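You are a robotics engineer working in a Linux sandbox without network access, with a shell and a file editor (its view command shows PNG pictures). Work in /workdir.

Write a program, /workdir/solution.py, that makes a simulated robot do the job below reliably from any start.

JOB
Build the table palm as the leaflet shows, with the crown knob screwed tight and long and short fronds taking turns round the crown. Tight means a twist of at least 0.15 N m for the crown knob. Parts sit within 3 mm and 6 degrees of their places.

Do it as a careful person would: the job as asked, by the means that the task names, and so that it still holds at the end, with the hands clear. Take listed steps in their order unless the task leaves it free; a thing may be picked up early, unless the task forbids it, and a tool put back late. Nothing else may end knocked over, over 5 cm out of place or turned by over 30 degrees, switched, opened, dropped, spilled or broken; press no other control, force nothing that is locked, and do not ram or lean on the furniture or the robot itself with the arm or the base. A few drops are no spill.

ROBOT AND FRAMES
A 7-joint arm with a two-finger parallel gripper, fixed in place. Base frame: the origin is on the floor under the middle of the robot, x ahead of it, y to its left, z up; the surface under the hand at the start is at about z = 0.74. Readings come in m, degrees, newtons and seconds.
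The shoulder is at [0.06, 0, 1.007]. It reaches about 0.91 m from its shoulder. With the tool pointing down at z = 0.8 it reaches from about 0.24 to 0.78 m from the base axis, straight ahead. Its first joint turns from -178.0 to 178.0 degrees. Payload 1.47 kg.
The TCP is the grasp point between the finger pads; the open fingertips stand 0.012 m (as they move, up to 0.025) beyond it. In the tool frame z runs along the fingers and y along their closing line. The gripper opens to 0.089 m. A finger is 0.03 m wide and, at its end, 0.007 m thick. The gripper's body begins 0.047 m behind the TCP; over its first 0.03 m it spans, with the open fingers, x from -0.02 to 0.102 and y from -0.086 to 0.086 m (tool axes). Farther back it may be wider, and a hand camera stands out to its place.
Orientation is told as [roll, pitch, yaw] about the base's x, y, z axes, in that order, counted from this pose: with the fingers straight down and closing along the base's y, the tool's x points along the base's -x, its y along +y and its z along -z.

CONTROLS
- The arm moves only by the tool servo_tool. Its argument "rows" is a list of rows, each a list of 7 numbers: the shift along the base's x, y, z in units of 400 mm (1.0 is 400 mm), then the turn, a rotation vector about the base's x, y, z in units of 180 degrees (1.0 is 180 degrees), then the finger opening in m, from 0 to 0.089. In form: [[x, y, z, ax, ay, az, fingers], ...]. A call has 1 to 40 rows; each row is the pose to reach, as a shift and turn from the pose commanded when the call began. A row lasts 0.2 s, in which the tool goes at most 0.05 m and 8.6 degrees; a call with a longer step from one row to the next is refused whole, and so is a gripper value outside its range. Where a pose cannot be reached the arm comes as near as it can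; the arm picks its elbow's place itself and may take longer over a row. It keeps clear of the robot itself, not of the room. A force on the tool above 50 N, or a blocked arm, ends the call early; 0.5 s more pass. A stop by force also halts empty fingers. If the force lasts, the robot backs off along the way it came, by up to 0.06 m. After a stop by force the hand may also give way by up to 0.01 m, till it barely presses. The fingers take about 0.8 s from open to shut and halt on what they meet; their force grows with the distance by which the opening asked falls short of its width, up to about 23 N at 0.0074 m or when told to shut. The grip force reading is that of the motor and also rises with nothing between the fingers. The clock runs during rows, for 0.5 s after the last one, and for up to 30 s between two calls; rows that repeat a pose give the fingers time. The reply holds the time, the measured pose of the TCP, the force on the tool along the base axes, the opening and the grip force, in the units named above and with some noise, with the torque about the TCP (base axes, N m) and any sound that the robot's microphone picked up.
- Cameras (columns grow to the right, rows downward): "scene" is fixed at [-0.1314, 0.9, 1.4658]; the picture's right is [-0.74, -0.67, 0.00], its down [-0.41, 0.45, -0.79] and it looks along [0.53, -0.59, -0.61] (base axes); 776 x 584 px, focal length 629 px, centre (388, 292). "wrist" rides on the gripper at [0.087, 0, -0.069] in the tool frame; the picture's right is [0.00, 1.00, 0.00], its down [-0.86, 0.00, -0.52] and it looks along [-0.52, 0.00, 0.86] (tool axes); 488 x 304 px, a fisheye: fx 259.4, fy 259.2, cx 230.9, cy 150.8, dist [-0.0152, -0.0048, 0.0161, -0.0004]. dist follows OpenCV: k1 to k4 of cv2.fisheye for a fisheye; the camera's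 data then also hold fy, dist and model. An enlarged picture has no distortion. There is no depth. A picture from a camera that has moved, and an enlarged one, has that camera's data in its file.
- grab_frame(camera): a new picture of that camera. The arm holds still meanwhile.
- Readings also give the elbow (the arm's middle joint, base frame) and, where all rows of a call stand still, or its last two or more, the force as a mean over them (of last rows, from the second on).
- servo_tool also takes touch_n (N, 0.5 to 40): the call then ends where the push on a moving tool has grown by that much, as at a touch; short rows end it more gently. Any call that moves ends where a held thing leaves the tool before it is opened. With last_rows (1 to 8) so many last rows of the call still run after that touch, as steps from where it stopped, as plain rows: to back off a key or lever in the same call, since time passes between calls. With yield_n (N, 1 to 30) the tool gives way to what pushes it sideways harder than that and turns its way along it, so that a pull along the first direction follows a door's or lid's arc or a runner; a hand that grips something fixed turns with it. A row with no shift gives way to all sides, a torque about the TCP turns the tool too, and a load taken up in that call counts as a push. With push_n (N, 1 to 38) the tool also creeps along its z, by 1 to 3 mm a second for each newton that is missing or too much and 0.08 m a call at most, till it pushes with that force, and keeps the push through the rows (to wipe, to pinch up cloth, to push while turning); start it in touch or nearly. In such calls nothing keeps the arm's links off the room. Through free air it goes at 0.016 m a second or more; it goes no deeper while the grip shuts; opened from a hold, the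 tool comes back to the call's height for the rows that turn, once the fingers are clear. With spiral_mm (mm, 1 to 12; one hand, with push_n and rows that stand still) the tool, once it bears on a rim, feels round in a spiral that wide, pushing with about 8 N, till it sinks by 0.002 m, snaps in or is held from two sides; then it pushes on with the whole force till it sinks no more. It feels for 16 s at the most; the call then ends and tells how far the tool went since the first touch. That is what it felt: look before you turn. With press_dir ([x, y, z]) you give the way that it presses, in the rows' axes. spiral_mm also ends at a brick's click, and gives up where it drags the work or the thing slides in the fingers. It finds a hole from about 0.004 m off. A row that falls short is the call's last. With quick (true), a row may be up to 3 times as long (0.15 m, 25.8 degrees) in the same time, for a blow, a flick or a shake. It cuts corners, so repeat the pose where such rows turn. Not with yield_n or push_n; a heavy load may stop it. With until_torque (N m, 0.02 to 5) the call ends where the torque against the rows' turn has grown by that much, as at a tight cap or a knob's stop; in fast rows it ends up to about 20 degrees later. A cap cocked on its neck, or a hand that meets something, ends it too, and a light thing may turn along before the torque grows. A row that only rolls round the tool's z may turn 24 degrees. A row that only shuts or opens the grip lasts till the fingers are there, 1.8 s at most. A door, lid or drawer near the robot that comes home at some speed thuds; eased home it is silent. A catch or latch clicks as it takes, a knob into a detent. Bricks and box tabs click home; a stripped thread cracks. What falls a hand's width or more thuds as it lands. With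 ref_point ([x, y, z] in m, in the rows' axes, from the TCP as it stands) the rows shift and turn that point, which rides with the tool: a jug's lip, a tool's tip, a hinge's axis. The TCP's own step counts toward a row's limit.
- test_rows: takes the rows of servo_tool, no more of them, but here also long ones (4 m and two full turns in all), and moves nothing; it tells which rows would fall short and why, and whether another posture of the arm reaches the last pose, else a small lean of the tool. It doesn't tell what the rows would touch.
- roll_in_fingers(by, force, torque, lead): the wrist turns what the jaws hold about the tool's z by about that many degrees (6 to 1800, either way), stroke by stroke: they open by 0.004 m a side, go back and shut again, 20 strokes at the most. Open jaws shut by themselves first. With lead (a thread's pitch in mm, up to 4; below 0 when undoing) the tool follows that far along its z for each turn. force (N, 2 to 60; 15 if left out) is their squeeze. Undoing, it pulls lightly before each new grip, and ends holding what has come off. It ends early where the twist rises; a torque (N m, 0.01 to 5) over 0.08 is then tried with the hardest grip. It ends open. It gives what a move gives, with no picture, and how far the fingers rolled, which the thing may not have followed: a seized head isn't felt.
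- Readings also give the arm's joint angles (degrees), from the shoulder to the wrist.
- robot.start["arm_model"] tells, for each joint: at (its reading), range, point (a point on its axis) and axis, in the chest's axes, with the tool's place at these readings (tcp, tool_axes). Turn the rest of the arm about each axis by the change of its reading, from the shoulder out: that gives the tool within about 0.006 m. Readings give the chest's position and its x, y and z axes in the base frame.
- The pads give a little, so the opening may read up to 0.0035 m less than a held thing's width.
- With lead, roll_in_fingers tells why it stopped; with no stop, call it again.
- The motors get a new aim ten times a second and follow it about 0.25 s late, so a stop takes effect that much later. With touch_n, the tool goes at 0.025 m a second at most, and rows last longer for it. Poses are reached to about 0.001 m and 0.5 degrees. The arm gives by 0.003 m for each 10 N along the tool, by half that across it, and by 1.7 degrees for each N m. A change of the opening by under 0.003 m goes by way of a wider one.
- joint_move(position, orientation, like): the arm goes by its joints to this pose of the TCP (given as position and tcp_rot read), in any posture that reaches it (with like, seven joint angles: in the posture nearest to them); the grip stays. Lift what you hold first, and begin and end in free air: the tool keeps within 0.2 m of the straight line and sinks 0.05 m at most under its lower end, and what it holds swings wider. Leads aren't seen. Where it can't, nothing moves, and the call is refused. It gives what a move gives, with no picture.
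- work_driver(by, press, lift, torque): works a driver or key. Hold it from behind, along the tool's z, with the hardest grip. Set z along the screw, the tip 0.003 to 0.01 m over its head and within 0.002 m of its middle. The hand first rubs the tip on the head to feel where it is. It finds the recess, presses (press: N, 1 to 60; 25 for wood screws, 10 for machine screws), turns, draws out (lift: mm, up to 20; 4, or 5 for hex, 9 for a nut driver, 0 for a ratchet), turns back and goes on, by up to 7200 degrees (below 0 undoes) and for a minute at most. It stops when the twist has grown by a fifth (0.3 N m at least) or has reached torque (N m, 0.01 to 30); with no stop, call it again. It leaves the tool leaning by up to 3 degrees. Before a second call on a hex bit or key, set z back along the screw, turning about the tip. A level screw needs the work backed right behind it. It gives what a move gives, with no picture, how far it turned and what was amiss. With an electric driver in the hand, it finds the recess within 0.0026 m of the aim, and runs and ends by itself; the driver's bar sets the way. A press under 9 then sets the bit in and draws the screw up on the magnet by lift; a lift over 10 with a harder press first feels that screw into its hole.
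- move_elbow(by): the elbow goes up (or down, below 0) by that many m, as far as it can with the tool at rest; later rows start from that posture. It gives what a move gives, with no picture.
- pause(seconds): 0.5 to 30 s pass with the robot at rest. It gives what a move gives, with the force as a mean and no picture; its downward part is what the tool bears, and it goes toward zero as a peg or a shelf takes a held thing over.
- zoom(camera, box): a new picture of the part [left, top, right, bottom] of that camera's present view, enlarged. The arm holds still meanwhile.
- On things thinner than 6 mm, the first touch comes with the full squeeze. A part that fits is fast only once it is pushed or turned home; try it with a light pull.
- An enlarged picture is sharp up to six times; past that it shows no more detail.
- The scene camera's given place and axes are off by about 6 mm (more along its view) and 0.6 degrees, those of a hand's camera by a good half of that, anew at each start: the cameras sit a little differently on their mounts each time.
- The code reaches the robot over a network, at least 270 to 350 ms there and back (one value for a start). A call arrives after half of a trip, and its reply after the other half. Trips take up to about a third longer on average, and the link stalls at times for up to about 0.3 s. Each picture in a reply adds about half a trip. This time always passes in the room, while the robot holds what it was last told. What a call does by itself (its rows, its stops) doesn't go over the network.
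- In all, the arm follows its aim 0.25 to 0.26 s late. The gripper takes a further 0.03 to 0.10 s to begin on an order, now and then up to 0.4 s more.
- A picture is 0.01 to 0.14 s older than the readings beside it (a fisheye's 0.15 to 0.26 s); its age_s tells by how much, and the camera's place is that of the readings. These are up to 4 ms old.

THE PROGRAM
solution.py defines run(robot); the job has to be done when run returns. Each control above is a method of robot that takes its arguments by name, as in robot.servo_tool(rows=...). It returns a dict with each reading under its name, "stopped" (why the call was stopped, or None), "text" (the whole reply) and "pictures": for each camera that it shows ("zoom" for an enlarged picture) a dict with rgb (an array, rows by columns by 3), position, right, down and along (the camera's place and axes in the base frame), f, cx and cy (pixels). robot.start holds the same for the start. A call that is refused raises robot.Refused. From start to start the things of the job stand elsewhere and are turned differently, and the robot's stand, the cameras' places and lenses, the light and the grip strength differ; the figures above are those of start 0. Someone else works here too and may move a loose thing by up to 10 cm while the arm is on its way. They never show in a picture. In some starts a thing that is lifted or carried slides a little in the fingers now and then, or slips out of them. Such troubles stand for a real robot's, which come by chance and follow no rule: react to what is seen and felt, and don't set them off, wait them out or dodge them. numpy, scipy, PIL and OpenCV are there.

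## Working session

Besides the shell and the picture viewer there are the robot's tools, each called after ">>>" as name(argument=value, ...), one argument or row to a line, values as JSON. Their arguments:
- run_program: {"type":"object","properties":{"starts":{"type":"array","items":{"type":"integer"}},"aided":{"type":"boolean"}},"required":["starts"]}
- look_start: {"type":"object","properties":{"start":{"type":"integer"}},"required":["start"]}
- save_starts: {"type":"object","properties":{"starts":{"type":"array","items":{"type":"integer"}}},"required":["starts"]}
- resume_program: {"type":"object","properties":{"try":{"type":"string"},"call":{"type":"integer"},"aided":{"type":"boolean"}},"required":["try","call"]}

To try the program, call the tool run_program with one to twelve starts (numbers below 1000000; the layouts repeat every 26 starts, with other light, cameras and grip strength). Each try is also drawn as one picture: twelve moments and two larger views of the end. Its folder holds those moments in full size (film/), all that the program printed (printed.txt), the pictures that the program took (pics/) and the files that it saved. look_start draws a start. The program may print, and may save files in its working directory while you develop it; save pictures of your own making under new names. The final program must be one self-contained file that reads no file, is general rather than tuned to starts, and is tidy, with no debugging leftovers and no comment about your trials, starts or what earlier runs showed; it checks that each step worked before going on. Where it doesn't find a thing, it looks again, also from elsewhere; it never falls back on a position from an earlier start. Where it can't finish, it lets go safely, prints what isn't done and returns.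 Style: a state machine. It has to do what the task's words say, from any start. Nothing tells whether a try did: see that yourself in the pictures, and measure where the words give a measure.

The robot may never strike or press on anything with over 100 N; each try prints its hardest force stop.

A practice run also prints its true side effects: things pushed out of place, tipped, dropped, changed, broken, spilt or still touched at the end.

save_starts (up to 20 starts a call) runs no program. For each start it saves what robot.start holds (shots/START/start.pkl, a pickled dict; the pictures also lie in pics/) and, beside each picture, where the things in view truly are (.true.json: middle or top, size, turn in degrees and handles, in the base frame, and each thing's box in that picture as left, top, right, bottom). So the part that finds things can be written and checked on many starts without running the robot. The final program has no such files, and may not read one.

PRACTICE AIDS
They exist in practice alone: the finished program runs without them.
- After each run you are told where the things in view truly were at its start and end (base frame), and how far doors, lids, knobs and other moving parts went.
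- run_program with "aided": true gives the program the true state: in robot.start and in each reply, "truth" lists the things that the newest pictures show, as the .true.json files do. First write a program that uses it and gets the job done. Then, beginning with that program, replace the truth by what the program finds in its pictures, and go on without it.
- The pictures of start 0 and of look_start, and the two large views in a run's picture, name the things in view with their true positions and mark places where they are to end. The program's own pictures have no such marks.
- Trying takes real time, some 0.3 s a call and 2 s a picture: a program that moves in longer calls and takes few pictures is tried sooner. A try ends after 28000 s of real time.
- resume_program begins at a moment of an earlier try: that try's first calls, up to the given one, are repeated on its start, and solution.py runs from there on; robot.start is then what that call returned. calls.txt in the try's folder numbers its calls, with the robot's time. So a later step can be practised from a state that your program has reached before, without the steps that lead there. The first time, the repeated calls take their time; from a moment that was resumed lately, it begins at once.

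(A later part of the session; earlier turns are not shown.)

```bash
cd /workdir && cat src/i_job.py | head -c 29000
```

```text
# ---------------------------------------------------------------- the job

class Job:
    """The state machine. Each state is a method that returns the next one, or None at the end."""
    STEPS = TRUNK + [KNOB] + [LONG] * 4 + [SHORT] * 4
    TIGHT = 0.25
    PATIENCE = 12

    def __init__(self, robot):
        self.arm = Arm(robot)
        self.site = Site(TABLE_HEIGHT, self.arm.joints_model.shoulder)
        self.calibrated, self.must_look = False, True
        self.views, self.failed_holds, self.passed_over, self.empty_places = [], [], [], []
        self.part = self.plan = self.deliver = self.in_hand = self.origin = self.doubted = None
        self.surveys = self.setbacks = 0

    def run(self):
        state = self.survey
        while state is not None:
            try:
                state = state()
            except Trouble as trouble:
                print(f"{state.__name__}: {trouble}")
                self.setbacks += 1
                self.must_look |= isinstance(trouble, Lost)
                if state in (self.give_up, self.finish):
                    return
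                state = self.recover

    # ---- getting to know the table

    def survey(self):
        """Takes pictures of the whole table, from other places each time."""
        arm, site = self.arm, self.site
        base, offset = site.shoulder * [1, 1, 0] + site.table * Z, (0, 9, -9)[self.surveys % 3]
        stops = [(azimuth, 0.36, 0.42) for azimuth in (75, 44, 11, -22, -55)]
        stops += [(azimuth, 0.66, 0.58) for azimuth in (-45, -23, -1, 21, 43, 65)]
        if arm.tool[1, 3] < 0:
            stops = stops[4::-1] + stops[:4:-1]
        self.surveys += 1
        self.views, obstacles = [], site.obstacles()
        arm.grip(WIDE_OPEN)
        for azimuth, seen, eye in stops:
            out = heading(azimuth + offset)
            tool = arm.eye_pose(base + seen * out, base + (eye + 0.004 * offset) * out + 0.47 * Z, azimuth + offset, 24)
            if arm.travel(tool, obstacles):
                self.views.append(arm.shoot(base + seen * out, 0.27))
        self.update_views()
        pot = find_pot(self.views, site.table + POT_HEIGHT)
        if pot is None:
            raise Lost("the pot is not in sight")
        if not self.calibrated:
            site.pot = pot
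            return self.calibrate
        site.move_pot(pot)
        pot = fit_pot(self.views, pot, 0.002, site.covers()[1:])
        if pot is not None:
            site.move_pot(pot)
        return self.map_table

    def update_views(self):
        for view in self.views:
            view.update()

    def calibrate(self):
        """Looks at the gravel from all round, to learn how the camera sits and how high the table is."""
        arm, site = self.arm, self.site
        centre = site.pot[:3, 3]
        balance(arm.camera, self.views, centre)
        self.update_views()
        site.leaflet = find_leaflet(self.views, site.table)
        outward, obstacles, views = azimuth_of(centre - site.shoulder), site.obstacles(), []
        for side, around, slant, distance, bearing in (
                (0, 0, 14, 0.34, 17), (0, 80, 35, 0.34, 17), (90, 90, 28, 0.34, 28), (90, 180, 25, 0.5, 17),
                (0, 180, 18, 0.42, 22), (-90, 180, 25, 0.5, 17), (-90, -90, 28, 0.34, 28), (0, -80, 35, 0.34, 17)):
            tools = (arm.eye_pose(centre, centre + far * heading(outward + around, 90 - share * slant), outward + side, bearing)
                     for share, far in ((1, distance), (0.6, distance), (0.6, 0.36), (0.2, 0.38)))
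            if any(arm.clearance(obstacles, tool) > 0.01 and arm.travel(tool, obstacles) for tool in tools):
                views.append(arm.shoot(centre, 0.09))
        for view in views:
            view.update()
        gravel = calibrate(arm.camera, views, centre)
        if gravel is None:
            raise Lost("the pictures of the gravel do not agree")
        site.pot[2, 3], site.table = gravel, gravel - POT_HEIGHT
        balance(arm.camera, views, centre)
        for view in views:
            view.update()
        pot = find_pot(views, gravel, centre - 0.15, centre + 0.15)
        pot = None if pot is None else fit_pot(views, pot)
        if pot is None:
            raise Lost("the pot's rim is not in sight")
        site.pot, self.calibrated = pot, True
        self.update_views()
        return self.map_table

    def map_table(self):
        """Finds the boards and the loose parts in the survey's pictures."""
        site, views = self.site, self.views
        site.loose, site.boards = [], []
        leaflet, rack = find_leaflet(views, site.table), find_board(views, site.table, RACK_BOARD)
        site.leaflet = site.leaflet if leaflet is None else leaflet
        if rack is not None:
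            site.set_rack(rack)
        boards = [(site.rack, RACK_BOARD), (find_board(views, site.table, PARTS_BOARD), PARTS_BOARD)]
        site.boards = [(T, size) for T, size in boards if T is not None]
        gravel = site.pot[:3, 3]
        grounds = [(WORK_AREA, site.table, False), ((gravel - 0.09, gravel + 0.09), gravel[2], True)]
        for area, ground, in_pot in grounds * any(self.missing(kind) for kind in ROUNDS):
            site.loose += find_rounds(views, site, Field(*area, 0.002), ground, site.covers()[in_pot:] + site.holder_bodies())
        for area, ground, in_pot in grounds:
            site.loose += find_fronds(views, site, Field(*area, 0.004), ground, site.covers()[in_pot:])
        if rack is not None:
            site.set_rack(site.rack)
        if self.doubted is not None and self.missing(self.doubted.kind) <= sum(
                part.kind is self.doubted.kind and part.is_sure for part in site.loose):
            site.built.remove(self.doubted)
        self.doubted = None
        site.loose = [part for part in site.loose if part.is_sure or self.missing(part.kind) > sum(
            other.kind is part.kind and self.trust(other) > self.trust(part) for other in site.loose)]
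        self.passed_over, self.must_look = [], False
        return self.measure_crown if any(part.kind is KNOB for part in site.built) else self.choose

    def missing(self, kind):
        """How many parts of this kind are not known to be built in."""
        return self.STEPS.count(kind) - sum(part.kind is kind and part is not self.doubted for part in self.site.built)

    def is_due(self, part):
        return part.kind is self.STEPS[len(self.site.built)]

    def trust(self, part):
        """Less for a part at a place where a close look has shown none before."""
        return part.quality - sum(np.linalg.norm(part.middle - place) < 0.03 for place in self.empty_places)

    def measure_crown(self):
        """Finds how the crown stands and is turned, once the knob holds it."""
        arm, site = self.arm, self.site
        crown, obstacles, views = site.crown(), site.obstacles(), []
        for _ in range(3):
            views.append(arm.look(apply(crown.pose, CROWN.height * Z), 0.05, obstacles, 0.24, 14, views))
        site.move_crown(guess_crown(views, self.views, site))
        T = fit_crown(views, site)
        if T is None:
            raise Lost("the crown's slots are not in sight")
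        site.move_crown(T)
        return self.look_ahead

    def look_ahead(self):
        """Marks the fronds that the growing palm would leave the hand no room for."""
        site = self.site
        for part in site.loose:
            part.cornered = (isinstance(part.kind, Frond) and site.from_palm(part.middle) < 0.15
                             and not Planner(self.arm, site.grown(part), part).can_pick())
        return self.choose

    # ---- picking a part up

    def choose(self):
        """Takes the next step of the leaflet and a part for it: one that would get cornered, else the handiest."""
        site = self.site
        if len(site.built) == len(self.STEPS):
            return self.finish
        kind = self.STEPS[len(site.built)]
        parts = [part for part in site.loose if self.passed_over.count(part) < 2]
        parts = [part for part in parts if part.cornered] or [part for part in parts if part.kind is kind] or [
            part for part in parts if {part.kind, kind} <= set(ROUNDS) and part.kind.tints is kind.tints and not part.inspected]
        if not parts:
            raise Lost(f"no {kind.name} is in sight and in reach")
        self.part = min(parts, key=lambda part: np.linalg.norm(part.middle - self.arm.tool[:3, 3]) - 3 * part.pose[2, 2]
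                        - (site.holder_of(part) is not None) + 10 * self.passed_over.count(part) - 7 * min(self.trust(part), 0.9))
        return self.inspect

    def inspect(self):
        """Looks closely at the part and plans what to do with it."""
        arm, site, part = self.arm, self.site, self.part
        obstacles, self.views = site.obstacles(), []
        for _ in range(2):
            self.views.append(arm.look(part.middle, self.span(part), obstacles, 0.28, 25, self.views))
        self.empty_places.append(part.middle)
        if isinstance(part.kind, Round):
            found = identify(self.views, site, part.middle, 0.012, site.covers(part), range(15, 180, 15))
            if found is None:
                raise Lost(f"the {part.kind.name} is not where it was")
            part.kind, part.pose, part.inspected = found.kind, found.pose, True
        self.refine(self.views)
        self.empty_places.pop()
        if not (self.is_due(part) or part.cornered):
            return self.choose
        for plan, self.deliver in self.ways(Planner(arm, site, part, self.failed_holds)):
            self.plan = plan()
            if self.plan is not None:
                return self.inspect_holder if self.deliver == self.park else self.pick
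        self.passed_over.append(part)
        return self.choose

    def ways(self, planner):
        """What can be done with the part, the most direct first: how to plan it and the state that does it.

        A part that only needs more room waits till the others of its kind have had their turn.
        """
        part, arm, site = self.part, self.arm, self.site
        detours = [] if part.moved else [(planner.to_move, self.set_down)]
        if isinstance(part.kind, Round):
            way = (planner.to_screw, self.screw) if part.kind is KNOB else (planner.to_thread, self.thread)
            turning = Planner(arm, site, part, self.failed_holds, holds=turning_holds(part.kind)).to_stand, self.set_down
            way, detours = (way, detours + [turning]) if part.tilt < 30 else (turning, [])
        else:
            twisting = Planner(arm, site, part, self.failed_holds, levelling(part))
            detours += [(twisting.to_park, self.park), (twisting.to_move, self.set_down)]
            if part.pose[2, 2] < -0.3:
                way = planner.to_turn_over, self.turn_over
            elif abs(part.pose[2, 1]) > 0.7 or not self.is_due(part):
                way = planner.to_park, self.park
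            else:
                way, detours = (planner.to_plant, self.plant), [(planner.to_park, self.park)] + detours
        waits = part not in self.passed_over and not part.cornered and sum(other.kind is part.kind for other in site.loose) > 1
        return [way] if waits else [way] + detours

    def inspect_holder(self):
        """Finds the holder that the frond is to stand in, as the rack is light and may have shifted."""
        arm, site, views = self.arm, self.site, []
        holder = site.holder_of(Part(self.part.kind, self.plan.goal))
        for _ in range(2):
            views.append(arm.look(holder[:3, 3], 0.04, site.obstacles(), 0.24, 16, views))
        found = fit_holder(views, holder, site)
        if found is None:
            raise Lost("the holder is not where it was")
        site.move_rack(found[:3, 3] - holder[:3, 3])
        self.plan.goal = shifted(self.plan.goal, found[:3, 3] - holder[:3, 3])
        return self.pick

    @staticmethod
    def span(part):
        return part.kind.reach + 0.022

    def refine(self, views):
        found = refit(views, self.part, self.site)
        if found is None:
            raise Lost(f"the {self.part.kind.name} is not where it was")
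        self.part.pose = found.pose

    def pick(self):
        """Checks once more that the part is still there, and grips it."""
        arm, site, part, plan, hold = self.arm, self.site, self.part, self.plan, self.plan.hold
        grasp = plan.twist @ hold.grasp
        self.failed_holds.append(part.pose @ grasp)
        arm.opening = plan.opening
        if not arm.travel(backed(part.pose @ grasp, Planner.APPROACH), site.obstacles()):
            raise Trouble(f"there is no way to the {part.kind.name}")
        view = arm.shoot(part.middle, self.span(part))
        if not still_there(view, part, site):
            raise Lost(f"the {part.kind.name} has been moved")
        self.refine(self.views + [view])
        tool = part.pose @ grasp
        arm.line(backed(tool, 0.04))
        if arm.line(tool, step=0.005, touch_n=4) and gap(arm.tool, tool)[0] > 0.002:
            arm.line(backed(tool, Planner.APPROACH))
            raise Trouble(f"the fingers met something before the {part.kind.name}")
        arm.settle(tool)
        self.in_hand = inverse(arm.tool) @ part.pose @ plan.twist
        self.in_hand[1, 3] = inverse(hold.grasp)[1, 3]
        arm.grip(0.0)
        if not -0.004 < arm.width - hold.width < 0.007 or arm.width < 0.004:
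            arm.grip(plan.opening)
            arm.line(backed(tool, Planner.APPROACH))
            raise Lost(f"the fingers have no proper hold of the {part.kind.name}")
        site.loose.remove(part)
        part.cornered = False
        arm.load, self.origin = apply(self.in_hand, part.kind.cloud), part.pose
        return self.lift

    def lift(self):
        """Lifts the part. A frond in a holder is set straight first, and put back if the rack comes along."""
        arm, part = self.arm, self.part
        stands = isinstance(part.kind, Frond) and (part.tilt < 9 or self.site.holder_of(part) is not None)
        if stands:
            held = arm.tool @ self.in_hand
            arm.line(self.tool_for(upright(held, apply(held, -Frond.TAB / 2 * Z) + Frond.TAB / 2 * Z)))
        else:
            arm.line(shifted(arm.aim, 0.004 * Z + Planner(arm, self.site, part).way_up(arm.tool, arm.width)), step=0.008)
        low = arm.aim.copy()
        arm.line(shifted(low, 0.024 * Z), step=0.006)
        if stands and arm.weight() > 0.7:
            arm.line(low, step=0.004)
            self.let_go(RELEASE, -Planner.APPROACH * low[:3, 2])
            raise Lost("the frond sticks in its holder")
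        arm.line(shifted(arm.aim, 0.025 * Z))
        if isinstance(part.kind, Frond) and arm.width > self.plan.hold.width + 0.0014 and self.deliver != self.set_down:
            raise Trouble(f"the {part.kind.name} has rolled between the fingers")
        return self.deliver

    # ---- carrying and letting go

    def tool_for(self, goal):
        return goal @ inverse(self.in_hand)

    def carry(self, *goals):
        """Carries the load to the first of these poses that the arm finds a way to."""
        obstacles = self.site.obstacles()
        if not any(self.arm.travel(self.tool_for(goal), obstacles) for goal in goals):
            raise Trouble(f"there is no way to where the {self.part.kind.name} is to go")

    def carry_low(self):
        """Brings the load near to the pot before it is raised, so that it has not far to fall."""
        arm, site = self.arm, self.site
        away, obstacles = (arm.aim[:3, 3] - site.pot[:3, 3]) * [1, 1, 0], site.obstacles()
        for distance, rise in itertools.product(np.arange(0.16, np.linalg.norm(away) - 0.05, 0.02), (0, 0.02)):
            tool = pose(self.tool_for(self.plan.goal)[:3, :3], arm.aim[:3, 3] - away + distance * unit(away) + rise * Z)
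            points = apply(tool, arm.outline())
            if ((points[:, 2] > site.canopy(points)).all() and arm.joints_model.is_easy(tool)
                    and all(arm.clearance(obstacles, shifted(tool, height * Z)) > 0.02 for height in (0, 0.08, 0.16))):
                arm.travel(tool, obstacles)
                return

    def load_bodies(self):
        return self.part.kind.bodies(self.arm.tool @ self.in_hand)

    def check_load(self):
        """Looks how the part really sits in the fingers."""
        arm = self.arm
        held = Part(self.part.kind, arm.tool @ self.in_hand)
        view = arm.shoot(held.middle, self.span(held))
        self.in_hand = inverse(arm.tool) @ fit_in_hand(view, held, self.site)
        arm.load = apply(self.in_hand, held.kind.cloud)

    def check_pot(self):
        """Makes sure that the pot still stands where it did, and takes its place afresh."""
        arm, site = self.arm, self.site
        view = arm.shoot(site.pot[:3, 3], 0.09)
        pot = fit_pot([view], site.pot, covers=self.load_bodies() + site.covers()[1:])
        if pot is None:
            raise Lost("the pot is not where it was")
        site.move_pot(pot)

    def press_down(self, tool, touch):
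        """Lowers the load towards this pose of the tool till it bears on something."""
        arm = self.arm
        for _ in range(6):
            height = arm.tool[2, 3]
            if not arm.line(tool, step=0.004, touch_n=touch) or height - arm.tool[2, 3] < 0.001:
                break

    def lower_onto(self, goal, depth, entered, touch, play):
        """Lowers the load from the goal by the depth, trying where the opening most likely is. Returns how far it went.

        It has entered where it goes deeper than was to be expected of a miss, or than it did elsewhere.
        play tells how far off it may be and still enter; a push from the side tells which way it is off.
        """
        arm, start, tries = self.arm, self.tool_for(goal), []
        offsets = 0.0003 * grid(range(-25, 26), range(-25, 26), [0]).reshape(51, 51, 3)
        along_pads = offsets @ unit(np.cross(start[:3, 1], Z))
        belief = (1 + ((offsets ** 2).sum(2) - 0.6 * along_pads ** 2) / 0.0017 ** 2) ** -2.5

        def probe(offset):
            height = max(0.012, 0.004 - min(tries, default=[0])[0]) * Z
            if tries:
                arm.line(shifted(arm.aim, (start[2, 3] - arm.aim[2, 3]) * Z + height), step=0.008)
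            arm.line(shifted(start, offset + height))
            arm.settle(shifted(start, offset + height))
            self.press_down(shifted(start, offset - depth * Z), touch)
            return start[2, 3] - arm.tool[2, 3]

        for count in range(18):
            offset = offsets.reshape(-1, 3)[cv2.GaussianBlur(belief, (0, 0), play / 0.0006).argmax()]
            tries.append((probe(offset), count, offset))
            *misses, deepest = sorted(tries)
            if deepest[0] > np.clip(np.median([miss[0] for miss in misses] or [0]) + entered + 0.002, -0.005, entered):
                return deepest[0] if deepest[1] == count else probe(deepest[2])
            if count > 1 and deepest[0] < -0.011:
                break
            arm.command("pause", seconds=0.8)
            beside, push = offsets - (arm.tool[:3, 3] - start[:3, 3]) * [1, 1, 0], arm.force * [1, 1, 0]
            belief *= 1 - 0.95 * np.exp(-(np.linalg.norm(beside, axis=2) / play) ** 4)
            if np.linalg.norm(push) > 0.8:
                belief *= 1 + 5 * np.exp(-(np.linalg.norm(beside - 1.2 * play * unit(push), axis=2) / play) ** 2)
        arm.line(shifted(arm.aim, 0.03 * Z))
        raise Lost(f"the {self.part.kind.name} does not go in")

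    def let_go(self, spare, away):
        """Opens the fingers and draws the hand away. The part keeps the pose in which it was held."""
        arm = self.arm
        self.part.pose, arm.load = arm.tool @ self.in_hand, None
        arm.grip(arm.width + spare)
        arm.line(shifted(arm.aim, 0.02 * unit(away)), step=0.01)
        arm.line(shifted(arm.aim, away - 0.02 * unit(away)))

    def build_in(self, T):
        """Counts the part as built in. Till it is seen there, it counts only if it is not found on the table."""
        self.part.pose, self.doubted = T, self.part
        self.site.built.append(self.part)

    def confirm(self, seen):
        if not seen:
            raise Lost(f"the {self.part.kind.name} is not seen in its place")
        self.failed_holds, self.passed_over, self.setbacks, self.doubted = [], [], 0, None

    # ---- the steps of the leaflet

    def hold_over_rod(self):
        """Brings the part over the rod and returns the pose in which it stands upright on the rod's tip."""
        self.carry_low()
        self.carry(shifted(self.plan.goal, 0.025 * Z))
        self.check_pot()
        self.check_load()
        return upright(self.arm.tool @ self.in_hand, self.site.pot[:3, 3] + Site.ROD_LENGTH * Z)

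    def thread(self):
        """Leads a part of the trunk down the rod, as far as the hand has room."""
        arm, site = self.arm, self.site
        goal, obstacles = self.hold_over_rod(), site.obstacles()
        depth = next((depth for depth in np.arange(goal[2, 3] - site.seat(), 0, -0.002)
                      if obstacles.hand(shifted(self.tool_for(goal), -depth * Z), arm.width) > 0.005), 0.03)
        self.lower_onto(goal, depth, Site.STUD_LENGTH + 0.006, touch=6, play=0.002)
        self.let_go(0.014, (depth + 0.045) * Z)
        self.build_in(upright(self.part.pose, [*site.pot[:2, 3], site.seat()]))
        return self.check_trunk

    def check_trunk(self):
        """Sees that the part has come to rest on the one before."""
        arm, site, part = self.arm, self.site, self.part
        views, seen = [], False
        while not seen and len(views) < 3:
            views.append(arm.look(part.middle, 0.11, site.obstacles(), 0.28, 16, views))
            pot = fit_pot(views[-1:], site.pot, covers=site.covers()[1:])
            if pot is not None:
                site.move_pot(pot)
                seen = on_trunk(views[-1], part)
        self.confirm(seen)
        return self.choose

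    def screw(self):
        """Sets the knob on the stud."""
        if self.lower_onto(self.hold_over_rod(), 0.014, 0.002, touch=3, play=0.0009) > 0.012:
            self.arm.line(shifted(self.arm.aim, 0.04 * Z))
            raise Lost("the knob has met no stud")
        self.part.pose, self.arm.load = self.arm.tool @ self.in_hand, None
        return self.tighten

    def tighten(self):
        arm, site = self.arm, self.site
        for _ in range(6):
            if "twist" in (arm.command("roll_in_fingers", by=900, force=20, torque=self.TIGHT, lead=1)["stopped"] or ""):
                break
        else:
            raise Trouble("the knob does not come tight")
        arm.opening = arm.width
        arm.grip(KNOB.width + 0.02)
        arm.line(shifted(arm.aim, 0.07 * Z))
        self.build_in(pose(None, [*site.pot[:2, 3], site.seat()]))
        return self.check_knob

    def check_knob(self):
        """Sees that the knob has gone down onto the crown."""
        arm, site, knob = self.arm, self.site, self.part
        views = [arm.look(knob.middle, 0.04, site.obstacles(), 0.24, 50)]
        T, overlap, _ = fit_outline(views, KNOB, knob.pose, SHIFT, (0.002, 0.001, 0.0005), brassiness, (), np.array([3, 3, 0.02]))
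        self.confirm(overlap > 0.7 and abs(T[2, 3] - knob.pose[2, 3]) < 0.0042)
        return self.measure_crown

    def push_home(self, goal, force):
        """Sets the tab of the frond in the hand into a slot. Where it binds, it may turn in the fingers."""
        arm = self.arm
        if self.site.obstacles().hand(self.tool_for(goal), arm.width + RELEASE) < -0.002:
            raise Trouble("the frond sits so in the fingers that they have no room")
        if self.lower_onto(shifted(goal, Frond.TAB * Z), Frond.TAB + 0.007, 0.005, touch=3, play=0.0012) > Frond.TAB + 0.005:
            arm.line(shifted(arm.aim, 0.04 * Z))
            raise Lost("the tab has met no slot")
        beyond = shifted(arm.aim, (self.tool_for(goal)[2, 3] - arm.aim[2, 3] - 0.006) * Z)
        self.press_down(beyond, force)
        if arm.tool[2, 3] - self.tool_for(goal)[2, 3] > 0.003:
            arm.ease_grip()
            self.press_down(beyond, force / 2)
        if arm.tool[2, 3] - self.tool_for(goal)[2, 3] > 0.008:
            arm.grip(0.0)
            arm.line(shifted(arm.aim, 0.04 * Z), step=0.008)
            raise Lost("the tab sticks at the mouth of the slot")
        self.let_go(RELEASE, -Planner.APPROACH * arm.aim[:3, 2])

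    def plant(self):
        """Pushes a frond into its slot in the crown, after a look from beside it that the palm is still there."""
        arm, site, goal = self.arm, self.site, self.plan.goal
        points = apply(self.tool_for(goal), arm.outline())
        above = (site.canopy(points) - points[:, 2]).max() + 0.005
        aside = goal[:3, 1] * np.sign(goal[:3, 1] @ (site.shoulder - goal[:3, 3]))
        inward = unit((site.shoulder - goal[:3, 3]) * [1, 1, 0])
        self.carry(*(shifted(goal, shift + height * Z) for height in (above, 0.075)
                     for shift in (0.08 * aside, 0.05 * (aside + inward), 0.03 * aside, -0.06 * aside)))
        if not palm_still_there(arm.shoot(site.crown().middle, 0.09), site, self.load_bodies()):
            raise Lost("the palm is not where it was")
        self.carry(*(shifted(goal, height * Z) for height in (above, 0.075, 0.05)))
        self.check_load()
        self.push_home(goal, 10)
        self.build_in(goal @ Frond.SAG)
        return self.check_frond

    def check_frond(self):
        """Sees that the frond stands home in its slot, and takes it again if it stands there otherwise."""
        arm, site, frond = self.arm, self.site, self.part
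        obstacles, views = site.obstacles(), []
        for _ in range(2):
            views.append(arm.look(apply(frond.pose, 0.03 * X), 0.1, obstacles, 0.26, 25, views))
        T = fit_crown(views, site)
        if T is not None:
            site.move_crown(T)
        found = fit_frond(views, frond, site, site.covers(frond), (0.003, 0.0015, 0.0007))
        distance, angle = gap(found.pose, frond.pose)
        if found.quality > 0.6 and (distance > 0.0023 or angle > 3.5):
            site.built.remove(frond)
            site.loose.append(found)
            self.doubted = None
            raise Trouble(f"the {frond.kind.name} is not home in its slot")
        self.confirm(found.quality > 0.6)
        return self.choose

    # ---- bringing a part to where it can be used

    def leave_loose(self):
        """Counts the part among the loose ones again. Too many such detours end the job."""
        self.site.loose.append(self.part)
        self.setbacks += 1
        if self.setbacks > self.PATIENCE:
            return self.give_up
        return self.survey if self.must_look else self.inspect

    def park(self):
        """Stands a frond in an empty holder."""
        self.carry(shifted(self.plan.goal, 0.05 * Z))
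        self.check_load()
        self.push_home(self.plan.goal, 5)
        self.part.pose = self.plan.goal
        return self.leave_loose

    def set_down(self):
        arm, tool = self.arm, self.tool_for(self.plan.goal)
        self.carry(shifted(self.plan.goal, 0.04 * Z))
        arm.line(shifted(tool, 0.012 * Z))
        self.press_down(shifted(tool, -(Planner.DROP + 0.004) * Z), touch=2)
        self.let_go(0.012, -Planner.APPROACH * arm.aim[:3, 2])
        self.part.moved = True
        return self.leave_loose

    def turn_over(self):
        """Stands a frond on the tip of its blade and lets it swing in a light grip till it lies on its belly."""
        arm, kind, hold, goal = self.arm, self.part.kind, self.plan.hold, self.plan.goal
        self.carry(*(shifted(goal, height * Z) for height in (0.04, 0.06, 0.025)))
        arm.line(shifted(goal @ hold.grasp, 0.014 * Z))
        arm.ease_grip()
        self.press_down(shifted(goal @ hold.grasp, -0.003 * Z), touch=2)
        shares, higher = np.linspace(0, 1, 25), (arm.tool[2, 3] - (goal @ hold.grasp)[2, 3]) * Z
        path = laying_down(kind, hold, goal, shares, press=0.002)
        arm.follow([shifted(tool, (1 - share) * higher) for tool, share in zip(path, shares)])
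        self.let_go(0.012, Planner.APPROACH * Z)
        self.part.pose = on_tip(kind, apply(goal, kind.tip) * [1, 1, 0] + apply(goal, kind.blade_cloud)[:, 2].min() * Z,
                                azimuth_of(goal[:3, 1]) - 90, kind.belly_pitch)
        return self.leave_loose

    # ---- when something has gone wrong, and the end

    def recover(self):
        """Puts back what the hand holds, or elsewhere if that has failed, then goes on from the survey or the next part."""
        arm, site = self.arm, self.site
        self.must_look |= self.doubted is not None
        if self.setbacks > self.PATIENCE + (0 if arm.load is None else 2):
            return self.give_up
        if arm.load is None:
            return self.survey if self.must_look else self.choose
        part, origin, self.or
```

```bash
cd /workdir && cat src/i_job.py | tail -c +29001; cat src/f_site.py
```

```text
igin = self.part, self.origin, None
        part.pose = origin
        if origin is not None and site.holder_of(part) is not None:
            self.plan.goal = upright(origin, apply(origin, -Frond.TAB / 2 * Z) + Frond.TAB / 2 * Z)
            return self.park
        part.pose = arm.tool @ self.in_hand
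        planner, picks = Planner(arm, site, part), [(0, self.plan.opening, self.plan.hold.as_held(self.in_hand))]
        was_low = origin is not None and origin[2, 3] < site.table + 0.1
        plan = None if was_low and planner.may_lie(origin) else planner.to_move(picks)
        if plan is None and not was_low:
            raise Trouble(f"there is no place for the {part.kind.name}")
        self.plan.goal = origin if plan is None else plan.goal
        return self.set_down

    def finish(self):
        """Takes the hand well clear of the palm."""
        arm, site = self.arm, self.site
        side = azimuth_of(site.pot[:3, 3] - site.shoulder)
        side -= 45 * np.sign(side)
        arm.travel(pose(frame(-Z, heading(side)), site.shoulder * [1, 1, 0] + 0.38 * heading(side) + (site.table + 0.38) * Z),
                   site.obstacles())
        return None

    def give_up(self):
        left = self.STEPS[len(self.site.built):]
        print("Not done:", ", ".join(kind.name for kind in left))
        if self.arm.load is not None:
            self.press_down(shifted(self.arm.aim, (self.site.table - self.arm.aim[2, 3]) * Z), touch=3)
            self.let_go(0.012, 0.06 * Z)
        return None if self.site.pot is None else self.finish


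def run(robot):
    Job(robot).run()


# ---------------------------------------------------------------- what stands on the table

class Site:
    """All that is known of the table and the things on it."""
    ROD_RADIUS, ROD_LENGTH, STUD_LENGTH, SPREAD = 0.005, 0.184, 0.013, 0.145

    def __init__(self, table, shoulder):
        self.table, self.shoulder = table, shoulder
        self.pot = self.leaflet = self.rack = None
        self.boards, self.loose, self.built = [], [], []

    def floor(self, points):
        """The height of what lies under each point: the table, a board or the gravel."""
        heights = np.full(len(points), self.table)
        for T, size in self.boards:
            heights[(np.abs(apply(inverse(T), points)[:, :2]) < np.array(size) / 2).all(1)] = T[2, 3]
        heights[np.linalg.norm(points[:, :2] - self.pot[:2, 3], axis=1) < GRAVEL_RADIUS] = self.pot[2, 3]
        return heights

    def inside(self, points):
        """How far each point lies within the part of the table that the boards, the pot and the leaflet mark out."""
        marks = [apply(T, box(*size, 0, 0)) for T, size in self.boards] + [apply(self.pot, circle(POT_RADIUS))]
        if self.leaflet is not None:
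            marks.append(apply(self.leaflet, box(0, SHEET_WIDTH, 0, 0)))
        sides = ConvexHull(np.vstack(marks)[:, :2]).equations
        return -(points[:, :2] @ sides[:, :2].T + sides[:, 2]).max(1)

    def holders(self):
        return [] if self.rack is None else [self.rack @ pose(None, place) for place in HOLDERS]

    def holder_of(self, frond):
        return next((holder for holder in self.holders()
                     if gap(holder, frond.pose)[0] < 0.009 and frond.pose[2, 2] > 0.95), None)

    def pot_bodies(self):
        return [apply(self.pot, lathed((60, -38), (76, -4), (76, 0))),
                apply(self.pot, lathed((5, 0), (5, 1000 * self.ROD_LENGTH)))]

    def leaflet_bodies(self):
        if self.leaflet is None:
            return []
        front = sheet_points((0, SHEET_LENGTH), (-SHEET_WIDTH / 2, SHEET_WIDTH / 2))
        return [apply(self.leaflet, np.vstack([front, front * [1.4, 1, 0]]))]

    def holder_bodies(self):
        return [apply(holder, box(*HOLDER_SIZE, -HOLDER_HEIGHT, 0)) for holder in self.holders()]

    def move_pot(self, T):
        for part in self.built:
            part.pose = shifted(part.pose, T[:3, 3] - self.pot[:3, 3])
        self.pot = T

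    def set_rack(self, T):
        """Of the two ways round, takes the one with more fronds in the holders, else the one nearer to the last."""
        def fit(candidate):
            self.rack = candidate
            return sum(self.holder_of(part) is not None for part in self.loose if part.kind in (LONG, SHORT)), candidate[:3, 0] @ last

        last = X if self.rack is None else self.rack[:3, 0]
        self.rack = max(T, T @ pose(spin(180 * Z)), key=fit)

    def move_rack(self, by):
        self.rack[:3, 3] += by

    def move_crown(self, T):
        """The pot and all that is built go along with the crown."""
        move = T @ inverse(self.crown().pose)
        self.pot = move @ self.pot
        for part in self.built:
            part.pose = move @ part.pose

    def seat(self):
        """The height at which the next part of the trunk comes to rest."""
        return self.pot[2, 3] + sum(part.kind.height for part in self.built if part.kind in TRUNK)

    def planted(self):
        return [part for part in self.built if isinstance(part.kind, Frond)]

    def crown(self):
        return next(part for part in self.built if part.kind is CROWN)

    def slots(self):
        return [self.crown().pose @ slot for slot in SLOTS]

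    def free_slots(self, kind):
        """The empty slots that this kind of frond may take, long and short taking turns."""
        slots = self.slots()
        taken = {min(range(8), key=lambda k: gap(slots[k], frond.pose)[0]): frond.kind for frond in self.planted()}
        return [slot for k, slot in enumerate(slots)
                if k not in taken and all((k - j) % 2 == (other is not kind) for j, other in taken.items())]

    def grown(self, frond):
        """The palm as it may be by the time of this frond, with nothing else lying about."""
        site = copy.copy(self)
        site.loose = []
        site.built = self.built + [Part(kind, slot) for kind in {LONG, frond.kind} for slot in self.free_slots(kind)]
        return site

    def from_palm(self, points):
        """How far the points lie outside the spread of the finished palm."""
        return np.linalg.norm(points[..., :2] - self.pot[:2, 3], axis=-1) - self.SPREAD

    def canopy(self, points):
        """Heights that are safe even if someone has moved the pot or a part."""
        heights = np.full(len(points), self.table + (0.04 if self.loose else 0.115))
        tops = [(part.middle, 0.1 + part.kind.reach, apply(part.pose, part.kind.points)[:, 2].max()) for part in self.loose]
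        if self.pot is not None:
            tops.append((self.pot[:3, 3], 0.25 if self.planted() else 0.135,
                         max([self.pot[2, 3] + self.ROD_LENGTH] + [part.cloud[:, 2].max() for part in self.built])))
        for middle, radius, top in tops:
            heights = np.maximum(heights, (top + 0.008) * (np.linalg.norm(points[:, :2] - middle[:2], axis=1) < radius))
        return heights

    def obstacles(self, without=None):
        column = np.vstack([circle(0.07, z, 24) for z in np.arange(0.75, 1.11, 0.02)]) + self.shoulder * [1, 1, 0]
        clouds = [(column, 0.01)]
        if self.pot is None:
            return Obstacles(clouds, lambda points: self.table + 0.235, self.canopy)
        bowl = np.vstack([circle(r, 0, 80) for r in np.arange(POT_RADIUS, 0, -0.008)] + [circle(0.07, -0.018, 80)])
        clouds += [(apply(self.pot, bowl), 0.002),
                   (apply(self.pot, grid([0], [0], np.arange(0, self.ROD_LENGTH, 0.004))), self.ROD_RADIUS)]
        if self.leaflet is not None:
            sheet = sheet_points(np.linspace(0, SHEET_LENGTH, 20), np.linspace(-SHEET_WIDTH / 2, SHEET_WIDTH / 2, 28))
            clouds.append((apply(self.leaflet, np.vstack([sheet, sheet[::3] * [1.4, 1, 0]])), 0.012))
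        for T, (length, width) in self.boards:
            rim = grid(np.linspace(-0.5, 0.5, 61), np.linspace(-0.5, 0.5, 61), [0])
            clouds.append((apply(T, rim[np.abs(rim).max(1) == 0.5] * [length, width, 0] - 0.003 * Z), 0.001))
        block = grid(*(np.linspace(-side / 2, side / 2, 6) for side in HOLDER_SIZE), (0, -0.008))
        clouds += [(apply(holder, block), 0.0) for holder in self.holders()]
        clouds += [(part.cloud, 0.0) for part in self.loose + self.built if part is not without]
        return Obstacles(clouds, self.floor, self.canopy)

    def covers(self, part=None):
        """Bodies that may hide this part, or be taken for it."""
        in_pot = part in self.loose and self.floor(part.middle[None])[0] == self.pot[2, 3]
        return self.pot_bodies()[int(in_pot):] + self.leaflet_bodies() + [
            body for other in self.loose + self.built
            if other is not part and (part is None or np.linalg.norm(other.middle - part.middle) < 0.25)
            for body in other.bodies]
```

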